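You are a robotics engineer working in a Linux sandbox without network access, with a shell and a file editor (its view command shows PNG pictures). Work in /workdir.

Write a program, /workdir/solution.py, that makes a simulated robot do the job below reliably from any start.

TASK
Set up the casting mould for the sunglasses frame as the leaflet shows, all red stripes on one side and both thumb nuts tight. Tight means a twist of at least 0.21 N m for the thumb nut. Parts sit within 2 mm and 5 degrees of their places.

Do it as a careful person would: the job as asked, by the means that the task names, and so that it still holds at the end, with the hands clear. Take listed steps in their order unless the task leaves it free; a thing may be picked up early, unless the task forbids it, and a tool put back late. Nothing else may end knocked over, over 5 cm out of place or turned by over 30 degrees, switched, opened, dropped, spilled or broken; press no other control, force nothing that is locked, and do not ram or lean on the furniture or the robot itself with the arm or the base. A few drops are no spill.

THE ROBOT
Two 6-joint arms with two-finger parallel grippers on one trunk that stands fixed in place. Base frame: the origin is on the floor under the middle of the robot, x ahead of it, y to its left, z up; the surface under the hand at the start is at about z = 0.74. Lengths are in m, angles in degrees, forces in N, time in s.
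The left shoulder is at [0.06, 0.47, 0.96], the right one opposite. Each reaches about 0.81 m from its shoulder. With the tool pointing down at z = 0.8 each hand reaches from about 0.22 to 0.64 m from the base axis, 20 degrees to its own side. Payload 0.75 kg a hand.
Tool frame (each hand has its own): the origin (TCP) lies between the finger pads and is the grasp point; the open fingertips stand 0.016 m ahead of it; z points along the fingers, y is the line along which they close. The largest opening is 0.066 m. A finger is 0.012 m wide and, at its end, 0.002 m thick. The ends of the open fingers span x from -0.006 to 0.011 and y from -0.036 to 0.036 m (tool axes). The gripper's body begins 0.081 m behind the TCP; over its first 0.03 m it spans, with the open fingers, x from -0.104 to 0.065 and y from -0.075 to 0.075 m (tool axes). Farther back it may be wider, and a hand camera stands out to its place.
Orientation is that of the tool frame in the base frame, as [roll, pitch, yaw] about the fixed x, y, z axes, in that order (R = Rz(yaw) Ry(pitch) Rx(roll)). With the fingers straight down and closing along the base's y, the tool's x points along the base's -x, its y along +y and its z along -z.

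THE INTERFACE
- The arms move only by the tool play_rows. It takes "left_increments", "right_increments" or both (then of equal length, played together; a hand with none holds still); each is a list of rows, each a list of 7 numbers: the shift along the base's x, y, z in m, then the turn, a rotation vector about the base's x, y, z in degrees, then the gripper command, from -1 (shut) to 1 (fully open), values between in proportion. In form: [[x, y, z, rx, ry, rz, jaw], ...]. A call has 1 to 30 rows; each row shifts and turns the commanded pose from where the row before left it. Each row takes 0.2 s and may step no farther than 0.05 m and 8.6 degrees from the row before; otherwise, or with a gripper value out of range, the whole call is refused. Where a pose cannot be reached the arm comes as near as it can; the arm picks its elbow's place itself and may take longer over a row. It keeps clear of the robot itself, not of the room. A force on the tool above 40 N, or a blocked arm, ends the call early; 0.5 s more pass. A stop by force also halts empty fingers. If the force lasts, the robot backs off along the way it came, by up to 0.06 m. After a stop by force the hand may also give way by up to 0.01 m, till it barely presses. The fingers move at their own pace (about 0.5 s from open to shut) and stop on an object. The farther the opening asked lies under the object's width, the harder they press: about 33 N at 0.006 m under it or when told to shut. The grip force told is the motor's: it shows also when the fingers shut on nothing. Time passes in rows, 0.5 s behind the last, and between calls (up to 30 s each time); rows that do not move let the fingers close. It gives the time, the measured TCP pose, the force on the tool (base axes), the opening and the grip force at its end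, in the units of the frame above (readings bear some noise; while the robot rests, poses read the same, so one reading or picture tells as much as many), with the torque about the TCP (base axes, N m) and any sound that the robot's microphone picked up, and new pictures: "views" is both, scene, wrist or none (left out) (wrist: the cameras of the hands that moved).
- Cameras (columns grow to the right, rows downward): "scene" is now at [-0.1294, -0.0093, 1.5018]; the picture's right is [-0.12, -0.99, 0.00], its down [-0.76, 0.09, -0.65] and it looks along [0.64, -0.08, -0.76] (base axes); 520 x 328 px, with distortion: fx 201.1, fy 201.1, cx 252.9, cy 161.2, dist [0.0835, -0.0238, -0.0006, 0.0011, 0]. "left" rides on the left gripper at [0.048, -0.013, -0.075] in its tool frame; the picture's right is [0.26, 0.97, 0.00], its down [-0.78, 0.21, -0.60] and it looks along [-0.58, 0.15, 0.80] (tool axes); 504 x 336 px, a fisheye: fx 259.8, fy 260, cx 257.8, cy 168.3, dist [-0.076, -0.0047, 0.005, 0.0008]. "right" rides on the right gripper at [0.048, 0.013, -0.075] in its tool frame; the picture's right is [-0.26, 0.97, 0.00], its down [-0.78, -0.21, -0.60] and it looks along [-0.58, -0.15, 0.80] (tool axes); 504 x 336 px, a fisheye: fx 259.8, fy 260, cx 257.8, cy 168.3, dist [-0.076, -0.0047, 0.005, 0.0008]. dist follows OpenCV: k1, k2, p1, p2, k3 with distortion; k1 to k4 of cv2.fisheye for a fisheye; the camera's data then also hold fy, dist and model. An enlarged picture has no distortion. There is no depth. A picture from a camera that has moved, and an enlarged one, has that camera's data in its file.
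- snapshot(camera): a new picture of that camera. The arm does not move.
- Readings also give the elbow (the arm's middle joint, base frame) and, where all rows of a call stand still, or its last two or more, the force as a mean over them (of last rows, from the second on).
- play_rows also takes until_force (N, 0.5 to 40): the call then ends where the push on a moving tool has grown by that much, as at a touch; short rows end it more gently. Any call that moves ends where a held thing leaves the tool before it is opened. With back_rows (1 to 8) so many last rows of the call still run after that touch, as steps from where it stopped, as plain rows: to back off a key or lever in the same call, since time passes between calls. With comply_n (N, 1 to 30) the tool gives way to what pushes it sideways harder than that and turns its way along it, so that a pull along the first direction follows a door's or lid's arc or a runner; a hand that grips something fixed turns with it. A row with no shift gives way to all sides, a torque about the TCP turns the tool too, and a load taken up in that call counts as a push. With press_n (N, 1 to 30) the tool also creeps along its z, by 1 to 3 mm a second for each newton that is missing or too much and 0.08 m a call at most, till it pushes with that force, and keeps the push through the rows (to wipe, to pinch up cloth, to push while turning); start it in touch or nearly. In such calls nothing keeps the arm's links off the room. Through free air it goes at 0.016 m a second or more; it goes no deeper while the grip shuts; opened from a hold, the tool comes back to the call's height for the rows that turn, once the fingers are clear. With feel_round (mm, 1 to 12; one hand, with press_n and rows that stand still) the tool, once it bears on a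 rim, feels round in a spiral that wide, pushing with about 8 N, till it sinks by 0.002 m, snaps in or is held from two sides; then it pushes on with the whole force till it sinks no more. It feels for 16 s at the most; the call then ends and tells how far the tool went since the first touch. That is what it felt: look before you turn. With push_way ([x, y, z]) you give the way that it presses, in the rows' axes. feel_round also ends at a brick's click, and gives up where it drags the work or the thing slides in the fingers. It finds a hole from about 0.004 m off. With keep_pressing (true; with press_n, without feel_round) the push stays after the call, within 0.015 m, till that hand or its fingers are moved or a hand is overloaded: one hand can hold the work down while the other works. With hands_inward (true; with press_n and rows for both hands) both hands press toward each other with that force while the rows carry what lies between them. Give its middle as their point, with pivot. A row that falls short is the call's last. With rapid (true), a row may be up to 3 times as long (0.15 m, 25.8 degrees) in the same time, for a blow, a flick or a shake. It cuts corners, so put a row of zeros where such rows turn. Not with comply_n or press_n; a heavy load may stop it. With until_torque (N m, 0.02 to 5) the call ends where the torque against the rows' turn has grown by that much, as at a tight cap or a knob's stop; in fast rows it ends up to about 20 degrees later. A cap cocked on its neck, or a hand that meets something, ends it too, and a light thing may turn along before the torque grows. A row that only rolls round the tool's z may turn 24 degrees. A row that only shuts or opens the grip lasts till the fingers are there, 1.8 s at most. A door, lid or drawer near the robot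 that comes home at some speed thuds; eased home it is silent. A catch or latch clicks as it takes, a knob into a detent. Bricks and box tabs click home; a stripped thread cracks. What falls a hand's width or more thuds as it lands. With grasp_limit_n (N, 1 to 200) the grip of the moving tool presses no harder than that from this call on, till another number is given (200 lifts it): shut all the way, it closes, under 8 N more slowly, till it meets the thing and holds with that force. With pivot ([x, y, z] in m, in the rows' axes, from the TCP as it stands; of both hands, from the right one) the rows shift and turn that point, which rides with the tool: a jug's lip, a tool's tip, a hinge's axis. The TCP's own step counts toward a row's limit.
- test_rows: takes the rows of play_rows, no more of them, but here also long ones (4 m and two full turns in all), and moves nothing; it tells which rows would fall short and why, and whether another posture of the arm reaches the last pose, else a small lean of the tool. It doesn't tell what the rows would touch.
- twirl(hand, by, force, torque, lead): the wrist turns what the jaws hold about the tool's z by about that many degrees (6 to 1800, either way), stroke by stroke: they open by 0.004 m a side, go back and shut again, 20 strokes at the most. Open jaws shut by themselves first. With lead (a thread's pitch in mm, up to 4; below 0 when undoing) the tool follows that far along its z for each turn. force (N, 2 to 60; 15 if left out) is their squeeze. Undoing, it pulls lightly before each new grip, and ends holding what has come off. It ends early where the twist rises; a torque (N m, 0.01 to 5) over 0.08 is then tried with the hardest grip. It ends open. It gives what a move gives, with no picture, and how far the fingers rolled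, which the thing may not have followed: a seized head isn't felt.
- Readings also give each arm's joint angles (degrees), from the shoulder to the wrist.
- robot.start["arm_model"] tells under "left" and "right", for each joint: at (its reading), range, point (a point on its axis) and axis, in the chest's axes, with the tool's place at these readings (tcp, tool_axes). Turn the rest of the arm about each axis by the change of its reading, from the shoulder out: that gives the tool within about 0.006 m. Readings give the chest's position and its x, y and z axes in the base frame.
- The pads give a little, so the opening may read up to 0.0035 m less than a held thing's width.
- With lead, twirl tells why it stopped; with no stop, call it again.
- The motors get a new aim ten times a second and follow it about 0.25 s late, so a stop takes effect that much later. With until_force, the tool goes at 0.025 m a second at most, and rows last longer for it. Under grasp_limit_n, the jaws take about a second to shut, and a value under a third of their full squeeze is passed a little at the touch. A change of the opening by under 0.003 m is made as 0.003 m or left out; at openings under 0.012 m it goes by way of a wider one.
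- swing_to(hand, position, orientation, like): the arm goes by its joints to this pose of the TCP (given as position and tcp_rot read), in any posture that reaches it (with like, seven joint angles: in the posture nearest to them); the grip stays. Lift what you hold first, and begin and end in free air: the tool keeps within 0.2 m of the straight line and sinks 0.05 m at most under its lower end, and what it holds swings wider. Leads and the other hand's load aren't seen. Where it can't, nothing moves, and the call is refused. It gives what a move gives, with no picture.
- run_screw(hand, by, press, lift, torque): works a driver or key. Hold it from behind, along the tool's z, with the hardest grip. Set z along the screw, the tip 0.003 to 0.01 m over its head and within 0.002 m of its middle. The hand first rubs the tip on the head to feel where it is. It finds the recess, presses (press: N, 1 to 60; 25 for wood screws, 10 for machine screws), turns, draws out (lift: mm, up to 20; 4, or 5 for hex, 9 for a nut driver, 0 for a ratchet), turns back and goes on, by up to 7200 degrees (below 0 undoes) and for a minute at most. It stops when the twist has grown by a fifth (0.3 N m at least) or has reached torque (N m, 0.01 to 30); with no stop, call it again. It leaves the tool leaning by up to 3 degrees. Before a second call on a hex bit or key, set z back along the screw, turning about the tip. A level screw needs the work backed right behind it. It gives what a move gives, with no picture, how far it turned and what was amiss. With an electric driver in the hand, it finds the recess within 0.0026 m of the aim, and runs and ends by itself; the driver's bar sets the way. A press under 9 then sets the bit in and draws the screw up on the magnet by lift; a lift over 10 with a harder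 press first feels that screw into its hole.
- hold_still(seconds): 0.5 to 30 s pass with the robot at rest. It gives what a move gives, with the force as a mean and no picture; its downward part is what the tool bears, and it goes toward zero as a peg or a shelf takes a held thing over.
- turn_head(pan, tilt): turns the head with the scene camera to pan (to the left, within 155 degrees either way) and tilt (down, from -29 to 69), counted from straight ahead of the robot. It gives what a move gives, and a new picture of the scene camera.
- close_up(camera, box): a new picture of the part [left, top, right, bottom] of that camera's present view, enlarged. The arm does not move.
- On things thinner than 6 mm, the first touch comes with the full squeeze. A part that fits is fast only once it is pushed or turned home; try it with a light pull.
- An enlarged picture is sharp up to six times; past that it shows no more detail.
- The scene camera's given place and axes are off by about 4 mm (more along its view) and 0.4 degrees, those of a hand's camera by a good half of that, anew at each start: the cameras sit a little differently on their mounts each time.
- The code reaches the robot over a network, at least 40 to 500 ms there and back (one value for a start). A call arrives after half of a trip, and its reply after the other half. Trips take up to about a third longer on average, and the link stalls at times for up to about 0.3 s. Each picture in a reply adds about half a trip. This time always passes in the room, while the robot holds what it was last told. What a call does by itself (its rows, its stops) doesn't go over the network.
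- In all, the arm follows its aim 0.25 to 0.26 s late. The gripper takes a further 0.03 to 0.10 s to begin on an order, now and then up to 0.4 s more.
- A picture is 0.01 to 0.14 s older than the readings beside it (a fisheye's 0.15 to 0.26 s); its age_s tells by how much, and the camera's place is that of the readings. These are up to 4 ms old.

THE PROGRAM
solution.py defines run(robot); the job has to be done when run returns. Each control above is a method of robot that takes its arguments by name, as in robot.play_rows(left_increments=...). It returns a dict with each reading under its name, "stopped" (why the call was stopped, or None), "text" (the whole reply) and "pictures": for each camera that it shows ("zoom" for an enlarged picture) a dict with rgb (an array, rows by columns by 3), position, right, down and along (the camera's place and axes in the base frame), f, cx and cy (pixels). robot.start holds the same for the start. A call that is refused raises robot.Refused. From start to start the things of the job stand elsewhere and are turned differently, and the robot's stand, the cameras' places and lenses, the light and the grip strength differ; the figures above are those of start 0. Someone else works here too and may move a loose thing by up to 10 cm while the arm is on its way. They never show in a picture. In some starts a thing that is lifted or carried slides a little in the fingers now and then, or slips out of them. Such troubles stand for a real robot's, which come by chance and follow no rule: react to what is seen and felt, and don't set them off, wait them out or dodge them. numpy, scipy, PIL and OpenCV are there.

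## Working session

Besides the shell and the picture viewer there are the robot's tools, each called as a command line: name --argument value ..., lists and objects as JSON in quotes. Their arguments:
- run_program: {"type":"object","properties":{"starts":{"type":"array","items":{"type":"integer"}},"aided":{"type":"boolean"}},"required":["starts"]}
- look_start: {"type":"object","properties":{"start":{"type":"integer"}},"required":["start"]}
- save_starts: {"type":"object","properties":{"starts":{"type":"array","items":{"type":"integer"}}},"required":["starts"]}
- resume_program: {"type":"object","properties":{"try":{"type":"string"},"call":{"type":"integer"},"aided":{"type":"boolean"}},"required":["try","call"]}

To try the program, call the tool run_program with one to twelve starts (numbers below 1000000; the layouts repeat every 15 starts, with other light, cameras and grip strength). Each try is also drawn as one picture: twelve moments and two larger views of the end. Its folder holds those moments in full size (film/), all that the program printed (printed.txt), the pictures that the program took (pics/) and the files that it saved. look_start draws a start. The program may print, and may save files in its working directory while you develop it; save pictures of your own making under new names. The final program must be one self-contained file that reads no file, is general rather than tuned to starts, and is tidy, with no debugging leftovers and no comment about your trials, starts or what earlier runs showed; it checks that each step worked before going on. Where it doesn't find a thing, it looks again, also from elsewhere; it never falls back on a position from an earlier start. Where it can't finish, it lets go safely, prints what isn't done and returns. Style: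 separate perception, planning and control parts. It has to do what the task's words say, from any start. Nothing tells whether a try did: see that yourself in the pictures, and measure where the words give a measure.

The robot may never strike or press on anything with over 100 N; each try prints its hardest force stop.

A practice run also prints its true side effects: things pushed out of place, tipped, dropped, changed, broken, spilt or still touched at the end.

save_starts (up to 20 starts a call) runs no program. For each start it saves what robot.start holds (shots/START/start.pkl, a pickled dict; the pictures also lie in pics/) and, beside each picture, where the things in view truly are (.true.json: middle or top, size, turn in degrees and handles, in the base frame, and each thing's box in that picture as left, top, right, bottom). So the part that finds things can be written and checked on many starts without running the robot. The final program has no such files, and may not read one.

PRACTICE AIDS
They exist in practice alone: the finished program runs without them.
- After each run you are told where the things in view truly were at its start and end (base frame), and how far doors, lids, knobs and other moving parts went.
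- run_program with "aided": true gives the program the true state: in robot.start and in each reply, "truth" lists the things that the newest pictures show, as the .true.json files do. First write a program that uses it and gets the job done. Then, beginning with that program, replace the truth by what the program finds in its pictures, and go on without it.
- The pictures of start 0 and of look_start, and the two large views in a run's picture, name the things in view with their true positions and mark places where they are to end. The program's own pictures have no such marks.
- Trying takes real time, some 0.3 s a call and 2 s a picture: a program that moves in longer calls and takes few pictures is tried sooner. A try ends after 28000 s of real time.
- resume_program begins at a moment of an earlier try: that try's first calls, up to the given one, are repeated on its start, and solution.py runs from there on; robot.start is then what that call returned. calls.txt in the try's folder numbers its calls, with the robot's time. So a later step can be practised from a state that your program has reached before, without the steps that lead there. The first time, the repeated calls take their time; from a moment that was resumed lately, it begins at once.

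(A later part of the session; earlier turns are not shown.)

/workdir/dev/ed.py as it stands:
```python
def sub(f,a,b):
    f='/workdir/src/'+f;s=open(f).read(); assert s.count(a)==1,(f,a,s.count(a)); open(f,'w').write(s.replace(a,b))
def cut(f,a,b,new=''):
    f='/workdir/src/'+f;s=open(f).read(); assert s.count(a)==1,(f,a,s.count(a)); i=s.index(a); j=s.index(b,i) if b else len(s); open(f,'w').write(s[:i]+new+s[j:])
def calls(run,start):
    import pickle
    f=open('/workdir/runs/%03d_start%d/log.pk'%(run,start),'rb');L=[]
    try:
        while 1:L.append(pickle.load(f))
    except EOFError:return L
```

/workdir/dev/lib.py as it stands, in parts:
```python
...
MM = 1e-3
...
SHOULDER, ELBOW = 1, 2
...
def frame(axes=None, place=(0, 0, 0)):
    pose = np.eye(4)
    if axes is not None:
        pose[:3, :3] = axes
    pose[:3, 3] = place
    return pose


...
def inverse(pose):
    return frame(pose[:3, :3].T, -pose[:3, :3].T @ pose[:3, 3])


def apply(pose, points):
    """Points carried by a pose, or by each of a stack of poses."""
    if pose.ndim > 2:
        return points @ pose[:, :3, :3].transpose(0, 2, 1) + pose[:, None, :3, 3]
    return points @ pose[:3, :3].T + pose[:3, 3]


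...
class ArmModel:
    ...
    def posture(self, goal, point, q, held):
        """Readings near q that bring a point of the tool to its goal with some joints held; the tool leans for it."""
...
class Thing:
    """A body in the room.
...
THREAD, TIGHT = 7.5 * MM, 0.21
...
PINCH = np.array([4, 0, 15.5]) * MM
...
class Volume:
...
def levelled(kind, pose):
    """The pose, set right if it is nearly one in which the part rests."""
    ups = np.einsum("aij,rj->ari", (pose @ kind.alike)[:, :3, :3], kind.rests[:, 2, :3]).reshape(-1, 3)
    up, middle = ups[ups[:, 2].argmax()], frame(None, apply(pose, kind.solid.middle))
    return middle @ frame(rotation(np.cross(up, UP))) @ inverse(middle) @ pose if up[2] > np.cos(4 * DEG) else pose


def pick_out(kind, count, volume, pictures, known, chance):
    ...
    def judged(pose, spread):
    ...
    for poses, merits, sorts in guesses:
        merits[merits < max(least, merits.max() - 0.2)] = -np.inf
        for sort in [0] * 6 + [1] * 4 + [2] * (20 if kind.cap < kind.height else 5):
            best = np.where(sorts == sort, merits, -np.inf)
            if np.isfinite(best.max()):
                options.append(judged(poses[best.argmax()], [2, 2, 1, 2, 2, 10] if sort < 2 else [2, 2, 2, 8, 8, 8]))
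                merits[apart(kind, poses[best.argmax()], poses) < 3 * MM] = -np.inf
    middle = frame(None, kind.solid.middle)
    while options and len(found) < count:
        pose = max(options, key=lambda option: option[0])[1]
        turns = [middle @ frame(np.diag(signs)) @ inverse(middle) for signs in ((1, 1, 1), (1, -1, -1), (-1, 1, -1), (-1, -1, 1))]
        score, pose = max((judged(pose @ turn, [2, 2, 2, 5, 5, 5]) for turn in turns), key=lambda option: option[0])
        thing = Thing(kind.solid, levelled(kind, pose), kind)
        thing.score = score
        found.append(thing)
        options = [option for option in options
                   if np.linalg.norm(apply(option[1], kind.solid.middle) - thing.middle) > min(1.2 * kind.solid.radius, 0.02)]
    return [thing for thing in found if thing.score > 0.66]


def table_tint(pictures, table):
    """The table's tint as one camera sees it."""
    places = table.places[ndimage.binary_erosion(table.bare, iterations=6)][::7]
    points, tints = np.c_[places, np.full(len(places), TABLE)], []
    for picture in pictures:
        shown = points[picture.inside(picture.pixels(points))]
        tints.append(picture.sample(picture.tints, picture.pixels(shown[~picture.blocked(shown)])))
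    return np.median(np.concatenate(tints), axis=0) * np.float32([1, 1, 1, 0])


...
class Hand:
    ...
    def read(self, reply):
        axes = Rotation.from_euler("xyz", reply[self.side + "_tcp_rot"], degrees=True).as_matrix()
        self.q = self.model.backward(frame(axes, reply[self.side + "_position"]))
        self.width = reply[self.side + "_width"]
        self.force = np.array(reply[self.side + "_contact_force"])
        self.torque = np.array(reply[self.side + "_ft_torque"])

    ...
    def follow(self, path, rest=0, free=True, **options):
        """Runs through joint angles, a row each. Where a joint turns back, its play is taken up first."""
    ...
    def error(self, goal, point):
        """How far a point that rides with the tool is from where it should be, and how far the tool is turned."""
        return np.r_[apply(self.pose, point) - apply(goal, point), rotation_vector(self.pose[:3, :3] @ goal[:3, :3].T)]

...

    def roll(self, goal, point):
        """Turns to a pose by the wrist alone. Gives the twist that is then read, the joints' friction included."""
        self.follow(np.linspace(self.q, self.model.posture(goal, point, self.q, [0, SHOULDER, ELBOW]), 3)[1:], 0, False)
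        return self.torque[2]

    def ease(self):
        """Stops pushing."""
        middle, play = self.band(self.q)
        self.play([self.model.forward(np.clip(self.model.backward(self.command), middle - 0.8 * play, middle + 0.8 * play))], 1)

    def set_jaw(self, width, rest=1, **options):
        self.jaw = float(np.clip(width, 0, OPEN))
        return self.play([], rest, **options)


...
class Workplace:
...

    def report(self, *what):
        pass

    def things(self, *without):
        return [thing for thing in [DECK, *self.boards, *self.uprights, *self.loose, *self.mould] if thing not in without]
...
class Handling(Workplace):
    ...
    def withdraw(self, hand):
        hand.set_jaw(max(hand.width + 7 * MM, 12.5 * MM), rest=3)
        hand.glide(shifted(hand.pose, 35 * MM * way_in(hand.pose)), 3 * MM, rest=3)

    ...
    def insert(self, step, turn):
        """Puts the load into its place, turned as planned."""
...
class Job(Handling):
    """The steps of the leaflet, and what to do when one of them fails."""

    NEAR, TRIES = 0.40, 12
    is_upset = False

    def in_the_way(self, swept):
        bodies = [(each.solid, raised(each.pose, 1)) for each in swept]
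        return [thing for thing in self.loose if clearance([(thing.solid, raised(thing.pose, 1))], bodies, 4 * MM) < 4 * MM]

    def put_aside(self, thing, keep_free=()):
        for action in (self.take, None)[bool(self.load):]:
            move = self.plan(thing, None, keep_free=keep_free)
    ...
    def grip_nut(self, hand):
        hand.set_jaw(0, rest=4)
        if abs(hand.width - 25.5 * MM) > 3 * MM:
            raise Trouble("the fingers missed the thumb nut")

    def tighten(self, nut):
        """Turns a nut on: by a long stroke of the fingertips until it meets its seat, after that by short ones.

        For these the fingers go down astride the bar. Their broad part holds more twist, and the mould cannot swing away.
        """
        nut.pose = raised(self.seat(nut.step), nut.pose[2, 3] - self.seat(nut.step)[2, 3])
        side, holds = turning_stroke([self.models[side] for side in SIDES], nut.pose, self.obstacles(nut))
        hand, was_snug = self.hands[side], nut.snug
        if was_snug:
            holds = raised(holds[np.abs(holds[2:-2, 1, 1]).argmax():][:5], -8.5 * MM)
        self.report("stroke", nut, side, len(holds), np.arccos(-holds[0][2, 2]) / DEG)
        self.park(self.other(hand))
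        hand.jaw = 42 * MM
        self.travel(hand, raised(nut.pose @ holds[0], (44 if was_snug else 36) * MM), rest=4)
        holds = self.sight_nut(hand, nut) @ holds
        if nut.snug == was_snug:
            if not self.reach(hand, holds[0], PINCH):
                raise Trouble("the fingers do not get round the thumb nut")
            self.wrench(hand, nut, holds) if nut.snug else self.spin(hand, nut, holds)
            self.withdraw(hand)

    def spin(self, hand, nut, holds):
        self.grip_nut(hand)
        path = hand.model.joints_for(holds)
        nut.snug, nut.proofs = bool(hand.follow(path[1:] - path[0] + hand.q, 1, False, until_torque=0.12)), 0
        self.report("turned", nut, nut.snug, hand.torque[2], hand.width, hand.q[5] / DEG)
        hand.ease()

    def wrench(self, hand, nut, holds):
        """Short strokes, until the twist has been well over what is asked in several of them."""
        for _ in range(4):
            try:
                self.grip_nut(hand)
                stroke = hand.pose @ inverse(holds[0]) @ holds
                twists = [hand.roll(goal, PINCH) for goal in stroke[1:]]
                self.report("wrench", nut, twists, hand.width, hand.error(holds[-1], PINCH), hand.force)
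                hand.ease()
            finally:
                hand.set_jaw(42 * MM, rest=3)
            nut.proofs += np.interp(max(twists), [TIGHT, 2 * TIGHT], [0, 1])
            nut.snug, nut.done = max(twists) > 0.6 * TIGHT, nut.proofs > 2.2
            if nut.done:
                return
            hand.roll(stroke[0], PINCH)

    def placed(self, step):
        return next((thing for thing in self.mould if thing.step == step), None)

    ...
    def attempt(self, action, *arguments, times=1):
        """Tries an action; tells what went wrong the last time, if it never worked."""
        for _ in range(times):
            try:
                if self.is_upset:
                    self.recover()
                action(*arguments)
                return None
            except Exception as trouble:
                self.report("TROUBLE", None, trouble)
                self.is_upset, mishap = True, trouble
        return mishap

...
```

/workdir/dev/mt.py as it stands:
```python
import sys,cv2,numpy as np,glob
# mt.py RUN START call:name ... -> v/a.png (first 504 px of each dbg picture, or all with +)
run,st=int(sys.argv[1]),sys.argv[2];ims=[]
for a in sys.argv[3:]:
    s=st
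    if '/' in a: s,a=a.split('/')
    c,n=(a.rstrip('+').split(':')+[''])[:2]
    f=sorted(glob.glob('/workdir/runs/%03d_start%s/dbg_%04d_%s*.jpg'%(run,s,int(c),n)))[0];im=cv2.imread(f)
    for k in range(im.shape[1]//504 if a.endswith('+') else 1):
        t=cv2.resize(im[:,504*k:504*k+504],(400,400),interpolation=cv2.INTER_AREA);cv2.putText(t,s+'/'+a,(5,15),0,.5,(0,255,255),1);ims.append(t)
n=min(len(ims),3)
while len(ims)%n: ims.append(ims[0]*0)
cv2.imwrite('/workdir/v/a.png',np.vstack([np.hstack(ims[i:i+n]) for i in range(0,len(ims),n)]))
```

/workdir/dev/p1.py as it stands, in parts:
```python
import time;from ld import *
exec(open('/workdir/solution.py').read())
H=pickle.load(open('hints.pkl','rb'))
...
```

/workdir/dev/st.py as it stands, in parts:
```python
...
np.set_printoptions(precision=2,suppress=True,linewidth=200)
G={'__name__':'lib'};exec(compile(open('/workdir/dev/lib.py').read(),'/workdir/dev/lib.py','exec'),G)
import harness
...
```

```bash
cd /workdir; for s in 26 23; do grep -n -A12 "plan nose" runs/032_start$s/notes.txt | grep -E "plan nose|fit pinch|fit check_hold" | cut -c1-170; done
```

```text
382:[475|983|1595|100]   plan nose core right cost 3.40 w18 final False lean 50>40 q [  4.  48.  85. -40.  69. -46.] end [ 493. -568.  762.]
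383-[478|989|1601|100]      fit pinch mm [-0.2  -0.04  0.96] deg [ 0.29 -0.55 -0.32] sup 0.70 n 356
400:[494|1015|1627|101]   replan nose core right cost 1.76 w18 final False lean 140>40 q [  4.  49.  84. -40.  71. -46.] end [ 493. -568.  762.]
401-[498|1024|1639|101]      fit check_hold mm [ 0.05 -0.05  0.07] deg [0.02 0.06 0.08] sup 0.73 n 422
402-[498|1024|1639|101]      fit check_hold mm [ 0.05 -0.05  0.08] deg [0.02 0.06 0.08] sup 0.73 n 422
410:[506|1041|1657|101]   plan nose core right cost 0.60 w20 final True lean 0>0 q [ 47.  45.  73.  -2.  61. 137.] end [417. -91. 758.]
411-[510|1047|1664|101]      fit pinch mm [ 0.27 -0.04  0.66] deg [-0.16 -0.43  0.07] sup 0.74 n 351
418-[520|1066|1682|102]      fit check_hold mm [-0.08  0.08 -0.06] deg [-0.05 -0.11 -0.02] sup 0.69 n 321
419-[520|1066|1683|102]      fit check_hold mm [-0.08  0.08 -0.06] deg [-0.05 -0.11 -0.02] sup 0.69 n 321
420-[520|1066|1683|102]      fit check_hold mm [-0.08  0.08 -0.06] deg [ 0.03 -0.11 -0.02] sup 0.69 n 321
422:[520|1066|1683|102]   replan nose core right cost 0.61 w20 final True lean 1>1 q [ 47.  45.  74.  -1.  60. 136.] end [417. -91. 758.]
424-[525|1076|1697|102]      fit check_hold mm [-0.04 -0.05  0.16] deg [0.02 0.04 0.05] sup 0.78 n 322
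425-[525|1076|1697|102]      fit check_hold mm [-0.04 -0.05  0.16] deg [0.02 0.04 0.05] sup 0.78 n 322
322:[414|811|1412|107]   plan nose core right cost 5.64 w20 final False lean 24>24 q [ -0.  28. 119. -12.  54. 132.] end [ 334. -517.  747.]
323-[417|822|1421|108]      fit pinch mm [ 0.23  0.15 -0.26] deg [-0.23  0.45 -0.46] sup 0.75 n 476
332-[429|840|1441|108]      fit check_hold mm [-0.16 -0.08  0.31] deg [ 0.68 -0.1   0.2 ] sup 0.64 n 310
333-[429|840|1441|108]      fit check_hold mm [-0.16 -0.09  0.32] deg [ 0.7  -0.11  0.21] sup 0.63 n 310
334-[429|840|1441|108]      fit check_hold mm [-0.16 -0.08  0.32] deg [ 0.55 -0.11  0.07] sup 0.63 n 310
336:[429|840|1443|111]   replan nose core right cost 4.73 w20 final False lean 69>24 q [  0.  27. 120. -13.  54. 133.] end [ 334. -517.  747.]
337-[433|852|1461|111]      fit check_hold mm [ 0.08  0.02 -0.1 ] deg [-0.04  0.08 -0.03] sup 0.69 n 311
338-[433|852|1461|111]      fit check_hold mm [ 0.08  0.02 -0.1 ] deg [-0.05  0.08 -0.03] sup 0.69 n 311
346:[441|868|1481|112]   plan nose core right cost 3.50 w20 final False lean 42>50 q [-13.  46.  94.   7.  89.   9.] end [ 340. -508.  740.]
347-[444|871|1485|112]      fit pinch mm [0.78 1.36 0.22] deg [0.52 0.1  0.22] sup 0.65 n 452
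356-[456|890|1505|112]      fit check_hold mm [-1.35  0.04  0.94] deg [-1.12 -0.44 -0.83] sup 0.69 n 279
357-[456|890|1505|112]      fit check_hold mm [-1.37  0.04  0.97] deg [-1.11 -0.45 -0.83] sup 0.69 n 276
358-[456|890|1505|113]      fit check_hold mm [-1.36  0.04  0.96] deg [-1.1  -0.44 -0.86] sup 0.69 n 277
360:[456|890|1506|113]   replan nose core right cost 1.80 w20 final False lean 51>51 q [-12.  47.  94.   7.  90.  10.] end [ 340. -508.  740.]
361-[459|897|1516|113]      fit check_hold mm [ 0.09  0.06 -0.2 ] deg [ 0.05  0.03 -0.01] sup 0.67 n 280
362-[459|897|1516|113]      fit check_hold mm [ 0.09  0.06 -0.2 ] deg [ 0.05  0.03 -0.01] sup 0.67 n 280
370:[467|913|1533|114]   plan nose core right cost 0.68 w20 final True lean 0>0 q [ 51.  49.  66.   1.  65. 147.] end [392. -44. 758.]
371-[470|917|1538|114]      fit pinch mm [-0.31  0.32 -0.05] deg [-0.16 -0.27 -0.01] sup 0.75 n 351
377-[479|932|1554|114]      fit check_hold mm [-0.4   0.02  0.59] deg [ 0.16 -0.05  0.17] sup 0.69 n 332
378-[479|932|1554|114]      fit check_hold mm [-0.4   0.01  0.6 ] deg [ 0.16 -0.04  0.17] sup 0.69 n 332
379-[479|932|1555|114]      fit check_hold mm [-0.4   0.01  0.6 ] deg [ 0.09 -0.04  0.03] sup 0.69 n 332
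381:[479|932|1555|114]   replan nose core right cost 0.66 w20 final True lean 0>0 q [ 51.  49.  66.   1.  65. 147.] end [392. -44. 758.]
383-[484|943|1569|115]      fit check_hold mm [ 0.05  0.07 -0.27] deg [0.01 0.04 0.01] sup 0.74 n 326
384-[484|943|1569|115]      fit check_hold mm [ 0.05  0.07 -0.27] deg [0.01 0.04 0.01] sup 0.74 n 326
```

```bash
cd /workdir/dev; python3 mt.py 32 26 478:pinch 494:check_hold 498:check_hold 23/417:pinch 23/429:check_hold 23/444:pinch; grep -h -i -E "nose|insert|guide" /workdir/start0/pics/000_scene.true.json | head -0; ls /workdir/v | head -50
```

```text
a.png
b.png
c.pnggrep: /workdir/start0/pics/000_scene.true.json: No such file or directory
```

View /workdir/v/a.png

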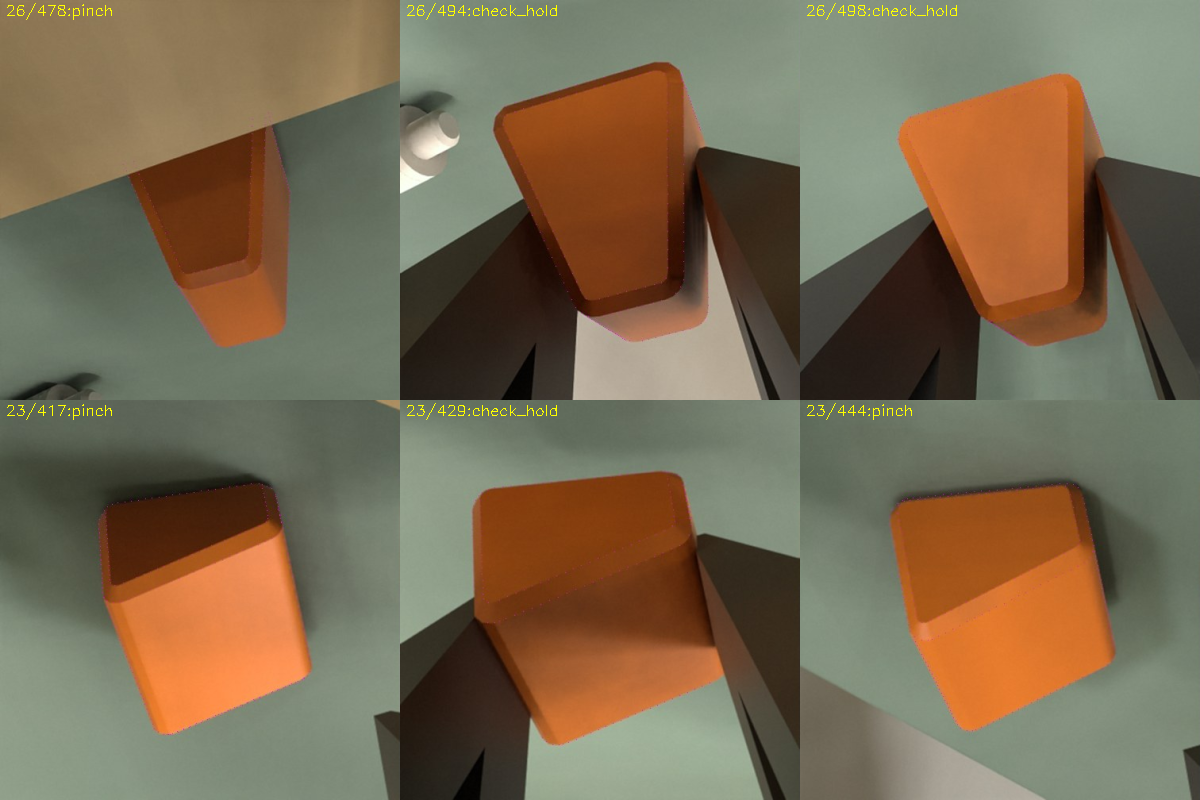

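```bash
cd /workdir/dev; cat > /tmp/q.py <<'E'
import sys,glob,re,numpy as np
sys.path.insert(0,'/workdir/dev')
from ed import *
for d in sorted(glob.glob('/workdir/runs/0[23]*_start*')):
    run,st=map(int,re.findall(r'(\d+)_start(\d+)',d)[0])
    if run not in (29,30,31,32): continue
    L=[c for c in calls(run,st) if 'r' in c]
    last={}
    for n,c in enumerate(L):
        for t in c['r'].get('truth') or c.get('truth') or ():
            last[t['name']]=(t['tilt'],n)
    print(run,st,{k:v[0] for k,v in last.items() if v[0]>20})
print(L[100].keys(),L[100]['r'].keys())
E
python3 /tmp/q.py
```

```text
29 1 {}
29 11 {}
29 12 {}
29 14 {}
29 3 {}
29 6 {}
29 8 {}
30 10 {}
30 13 {}
30 16 {}
30 18 {}
30 2 {}
30 27 {}
30 5 {}
30 9 {}
31 0 {}
31 12 {}
31 4 {}
31 5 {}
31 7 {}
31 9 {}
32 21 {}
32 23 {}
32 26 {}
32 29 {}
32 33 {}
32 46 {}
dict_keys(['name', 'tag', 'kw', 'r', 'wall', 'goal', 'point', 'q', 'aim']) dict_keys(['stopped', 'text', 'time', 'left_position', 'left_tcp_rot', 'left_contact_force', 'left_ft_torque', 'left_width', 'left_grasp_force', 'left_joint angles', 'left_elbow', 'right_position', 'right_tcp_rot', 'right_contact_force', 'right_ft_torque', 'right_width', 'right_grasp_force', 'right_joint angles', 'right_elbow', "right joints allow a turn about the tool's z of", 'chest position', 'chest axes', 'head pan, tilt', 'pictures'])
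```

```bash
cd /workdir/dev; cat > /tmp/q.py <<'E'
import sys,glob,re,numpy as np,cv2
ims=[]
for d in sorted(glob.glob('/workdir/runs/0[23]*_start*')):
    run,st=map(int,re.findall(r'(\d+)_start(\d+)',d)[0])
    if run not in (29,30,31,32) or st%15 not in (5,7,8,9,11,12,13): continue
    c=[int(l[1:].split('|')[0]) for l in open(d+'/notes.txt') if 'replan nose' in l and 'final True' in l]
    if not c: continue
    f=sorted(glob.glob(d+'/dbg_%04d_check_hold*.jpg'%c[-1]))
    if not f: continue
    t=cv2.resize(cv2.imread(f[0])[:,:504],(300,300),interpolation=cv2.INTER_AREA);cv2.putText(t,'%d/%d'%(run,st),(5,15),0,.5,(0,255,255),1);ims.append(t)
while len(ims)%4: ims.append(ims[0]*0)
cv2.imwrite('/workdir/v/a.png',np.vstack([np.hstack(ims[i:i+4]) for i in range(0,len(ims),4)]))
E
python3 /tmp/q.py
```

```text
(no output)
```

View /workdir/v/a.png

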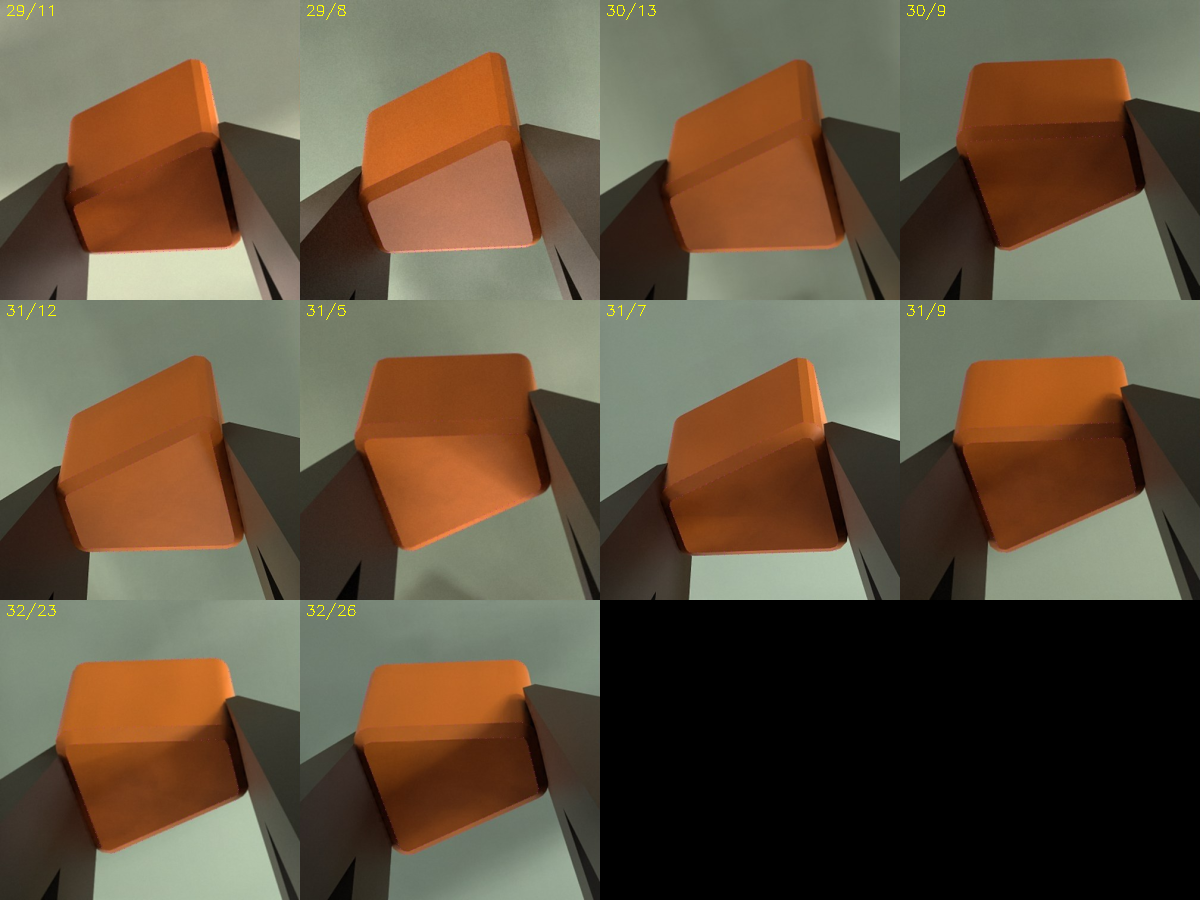

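```bash
cd /workdir; cat > /tmp/e.py <<'E'
import sys;sys.path.insert(0,'/workdir/dev')
from ed import *
cut('j_job.py','            self.wrench(hand, nut, holds) if nut.snug else','    def spin(','''            try:
                self.wrench(hand, nut, holds) if nut.snug else self.spin(hand, nut, holds)
            finally:
                hand.set_jaw(self.ROUND_NUT, rest=3)
            self.withdraw(hand)

''')
sub('j_job.py','        hand.jaw = 42 * MM\n','        hand.jaw = self.ROUND_NUT\n')
sub('j_job.py','    NEAR, TRIES = 0.40, 12\n','    NEAR, ROUND_NUT, TRIES = 0.40, 42 * MM, 12\n')
cut('j_job.py','    def wrench(','    def placed(','''    def wrench(self, hand, nut, holds):
        """Short, slow strokes, until the twist has been well over what is asked in several of them."""
        for _ in range(4):
            self.grip_nut(hand)
            stroke = hand.pose @ inverse(holds[0]) @ holds
            twists = [hand.roll(goal, PINCH, 6) for goal in stroke[1:]]
            self.report("wrench", nut, np.round(twists, 2), hand.width, hand.error(holds[-1], PINCH), hand.force)
            hand.ease()
            nut.proofs += np.interp(max(twists), [TIGHT, 2 * TIGHT], [0, 1])
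            nut.snug, nut.done = max(twists) > 0.6 * TIGHT, nut.proofs > 2.7
            if nut.done:
                return
            hand.set_jaw(self.ROUND_NUT, rest=3)
            hand.roll(stroke[0], PINCH, 2)

''')
sub('g_control.py','''    def roll(self, goal, point):
        """Turns to a pose by the wrist alone. Gives the twist that is then read, the joints' friction included."""
        self.follow(np.linspace(self.q, self.model.posture(goal, point, self.q, [0, SHOULDER, ELBOW]), 3)[1:], 0, False)
''','''    def roll(self, goal, point, rows):
        """Turns to a pose by the wrist alone. Gives the twist that is then read, the joints' friction included."""
        self.follow(np.linspace(self.q, self.model.posture(goal, point, self.q, [0, SHOULDER, ELBOW]), rows + 1)[1:], 0, False)
''')
sub('j_job.py','''                self.report("TROUBLE", None, trouble)
''','''                self.report("TROUBLE", None, trouble)
                print("Setback: %s." % trouble)
''')
cut('e_survey.py','    while options and len(found) < count:','def table_tint','''    turns = [middle @ frame(np.diag(signs)) @ inverse(middle) for signs in ((1, 1, 1), (1, -1, -1), (-1, 1, -1), (-1, -1, 1))]
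    while options and len(found) < count:
        pose = max(options, key=lambda option: option[0])[1]
        score, pose = max((judged(pose @ turn, [2, 2, 2, 5, 5, 5]) for turn in turns), key=lambda option: option[0])
        thing = Thing(kind.solid, levelled(kind, pose), kind)
        found.append((score, thing))
        options = [option for option in options
                   if np.linalg.norm(apply(option[1], kind.solid.middle) - thing.middle) > min(1.2 * kind.solid.radius, 0.02)]
    return [thing for score, thing in found if score > 0.66]


''')
E
python3 /tmp/e.py
cat > build.py <<'E'
import glob,sys,re
src=''.join(open(f).read() for f in sorted(glob.glob('/workdir/src/[a-z]_*.py')))
open('/workdir/dev/lib.py','w').write(src)
if len(sys.argv)>1:
    if sys.argv[1]=='final':
        src=re.sub(r'(?m)^ *self\.report\(.*\n','',src).replace('    def report(self, *what):\n        pass\n\n','')
        assert 'report' not in src
        compile(src,'solution.py','exec')
    else: src+='\n\n'+open('/workdir/exp/common.py').read()+open(sys.argv[1]).read()
    open('/workdir/solution.py','w').write(src)
E
python3 build.py final; wc solution.py; awk 'length>130' solution.py | wc -l; awk 'length>140' solution.py; python3 - <<'E'
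import ast,re,collections
s=open('/workdir/solution.py').read();t=ast.parse(s)
names=collections.Counter(re.findall(r'[A-Za-z_]\w*',s))
for n in ast.walk(t):
    if isinstance(n,(ast.FunctionDef,ast.ClassDef)) and names[n.name]<2: print('unused def',n.name)
    if isinstance(n,ast.Name) and isinstance(n.ctx,ast.Store) and names[n.id]<2: print('unused name',n.id,n.lineno)
    if isinstance(n,ast.Attribute) and isinstance(n.ctx,ast.Store) and len(re.findall(r'\.'+n.attr+r'\b',s))<2: print('unused attr',n.attr,n.lineno)
for f in ast.walk(t):
    if isinstance(f,ast.FunctionDef):
        st={n.id for n in ast.walk(f) if isinstance(n,ast.Name) and isinstance(n.ctx,ast.Store)}|{a.arg for a in f.args.args}
        ld={n.id for n in ast.walk(f) if isinstance(n,ast.Name) and isinstance(n.ctx,ast.Load)}
        if st-ld-{'_','self'}: print(f.name,st-ld-{'_','self'})
E
python3 -m pyflakes solution.py 2>&1 | head; cat dev/rec.py; cat dev/ov.sh
```

```text
  2259  14563 120630 solution.py
22
            pose = viewpoint(hand.model, target, distance + self.chance.uniform(0, 0.05), self.obstacles() + self.other_arm(hand), self.chance)
unused attr force 1400
is_sound {'grip', 'arm'}
python3.13: No module named pyflakes
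import pickle,time,traceback,numpy as np,cv2,os,sys
def packed(r):
    r=dict(r);r.pop('truth',None)
    if r.get('pictures'): r['pictures']={k:{**p,'rgb':cv2.imencode('.jpg',p['rgb'],[1,96,cv2.IMWRITE_JPEG_SAMPLING_FACTOR,cv2.IMWRITE_JPEG_SAMPLING_FACTOR_444])[1]} for k,p in r['pictures'].items()}
    return r
class Rec:
    """records every call of the robot"""
    def __init__(s,robot):
        s._r=robot;s.start=robot.start;s.Refused=robot.Refused;s.tag='';s.t0=time.time();s.notes=open('notes.txt','w',buffering=1);s.now=robot.start.get('time',0)
        s.f=open('log.pk','wb');s.n=0;s.last=dict(name='start',tag='',r=packed(robot.start));s.truth=robot.start.get('truth');s.all_truth={}
    def note(s,*a): print('[%d|%.0f|%.0f|%.0f]'%(s.n,s.now,time.time()-s.t0,time.process_time()),*a,file=s.notes)
    def mark(s,**kw): s.last.update(kw)
    def show(s,name,im): cv2.imwrite('dbg_%04d_%s.jpg'%(s.n,name),im[...,::-1],[1,88])
    def flush(s): pickle.dump(s.last,s.f);s.f.flush()
    def __getattr__(s,name):
        def f(**kw):
            r=getattr(s._r,name)(**kw);s.now=r.get('time',s.now);s.flush();s.n+=1;s.truth=r.get('truth') or s.truth
            for t in r.get('truth') or (): s.all_truth[t['name'],tuple(t['centre'])]=t
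            s.last=dict(name=name,tag=s.tag,kw=kw,r=packed(r),wall=time.time()-s.t0)
            if r.get('stopped'): s.note('STOPPED',name,r['stopped'])
            snd=[l for l in r['text'].split('\n') if 'sound' in l or 'heard' in l]
            if snd: s.note('SOUND',snd)
            return r
        return f
def guarded(robot,body):
    np.set_printoptions(precision=2,suppress=True,linewidth=200);cv2.setNumThreads(1)
    r=Rec(robot);r.note(os.getcwd())
    try: body(r)
    except BaseException: r.note('FAIL',' < '.join('%s:%d'%(f.name,f.lineno) for f in traceback.extract_tb(sys.exc_info()[2])[:1:-1]),repr(sys.exc_info()[1]))
    finally: r.note('end RSS',__import__('resource').getrusage(0).ru_maxrss//1024);r.flush()
#!/bin/bash
# ov.sh RUN : overview of troubles
for d in /workdir/runs/$(printf %03d $((10#$1)))_start*; do echo "== $(basename $d) $(grep -E '\] +step ' $d/notes.txt | tail -1 | cut -c1-60) $(tail -1 $d/notes.txt|cut -c1-40)"; grep -E "${2:-TROUBLE|FAIL|STOPPED|SOUND|aside|DONE}" $d/notes.txt | sed -E 's/^\[([0-9]+)\|[0-9|]+\] */\1 /; s/ +/ /g' | cut -c1-${W:-150}; done
```

```bash
cd /workdir; awk 'length>130 && !/self\.report/ {print FILENAME":"FNR": "$0}' src/*.py
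```

```text
src/c_parts.py:15:         self.rests = np.array([frame(axes, -(axes @ solid.middle) * [1, 1, 0] - UP * (solid.corners @ axes[2]).min()) for axes in rests])
src/c_parts.py:136: BAR = Kind("clamp bar", "black", bar_shape(), [((0, 0, z), 90, 18) for z in (3, 4.5)], 30, 8, rolls=(0, -10, 10, -19, 19, -26, 26))
src/c_parts.py:150:            (INSERT, -68, 11, 18), (INSERT, 68, 11, 18), (NOSE_CORE, 0, -9, 18), (GUIDE_PIN, -82, 20, 18), (GUIDE_PIN, 82, -20, 18),
src/c_parts.py:151:            (COVER, 0, 0, 28), (BAR, 0, 0, 40), (WASHER, -STUD, 0, 48), (WASHER, STUD, 0, 48), (NUT, -STUD, 0, 53), (NUT, STUD, 0, 53),
src/d_vision.py:174:         grain = picture.sample(cv2.GaussianBlur(picture.grain, (0, 0), blur), picture.pixels(apply(anchor @ from_twist(twists), points)))
src/e_survey.py:45:         return [flat_frame(x, y, TABLE, yaw) for x, y, yaw in distinct(np.array(found), merits, [min(size), min(size), np.inf], count)]
src/e_survey.py:51:         found = [Thing(Solid(20).prism(box(1400, 100, 0, 0, -50), 0, 700).finish(), flat_frame(0.3, edge, TABLE, 0), colours=COLOURS)]
src/e_survey.py:59:             found.append(Thing(Solid(20).loft([(foot, 0), (foot + [50, 0], 320)]).finish(), frame(None, UP * TABLE), colours=COLOURS))
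src/e_survey.py:68:         match = fit(pictures, [(thing.solid, pose)], pose, np.r_[5 * MM, 5 * MM, 0.3 * MM, 0.05 * DEG, 0.05 * DEG, 1.5 * DEG], others)
src/e_survey.py:166:         views = [picture for picture in pictures if picture.inside(picture.pixels(middle)) and not picture.blocked(middle[None])[0]]
src/e_survey.py:168:         match = align(views, [(kind.solid, pose)], frame(None, middle), np.array(spread) * np.repeat([MM, DEG], 3), (14, 8, 4, 2), near)
src/f_plan.py:62:             enumerate(kind.pinches), pitches, kind.rolls, (0, 1)[:1 + (len(kind.turns) == 1)], (0, -2.5, 2.5)[:3 - 2 * kind.large]):
src/f_plan.py:100:         upward = np.einsum("ai,gij->gaj", self.poses[:, 2], holds) + np.outer([grip.slack for grip in grips], np.eye(4)[3])[:, None]
src/f_plan.py:119:         self.costs[index] += np.inf if room < 0.3 * MM else 0.8 * (1 - room / (3 * MM)) ** 2 + 1.5 * self.catches(tool, self.grips[grip])
src/f_plan.py:186:     merit, spots = np.interp(room - radius, [0, 0.012, 0.05], [-1, 0.012, 0.05]) - 0.3 * np.maximum(0.33 - table.places[..., 0], 0), []
src/h_place.py:90:             pose = viewpoint(hand.model, target, distance + self.chance.uniform(0, 0.05), self.obstacles() + self.other_arm(hand), self.chance)
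src/h_place.py:106:                  "right": [middle + (0, y, 0) for y in (-0.12, -0.04, 0.02, -0.08)] + ring(right, 0.15, 11) + ring(right, 0.05, 2)}
src/h_place.py:125:             plate.pose = fit(views, [plate.body], plate.pose, FLAT * [5, 5, 1, 1, 1, 1], self.obstacles(plate)).motion @ plate.pose
src/h_place.py:182:             motion, picture = pose @ inverse(self.bolster.pose), self.cameras.close("scene", apply(pose, self.bolster.solid.corners), 12)
src/i_job.py:150:             whole = max(whole, fit(pictures, bodies, anchor, FLAT * [4, 4, 2, 1, 1, 2.5], others), key=lambda match: match.support)
src/j_job.py:90:             self.search_plate(kind) if kind.large else self.search(kind, *[self.last_seen[kind]] if kind in self.last_seen else [])
src/j_job.py:127:         match = fit(pictures, carried(seen, [nut.body]), seen @ nut.pose, FLAT * [0.3, 0.3, 3, 1, 1, 1], carried(seen, self.obstacles(nut)))
```

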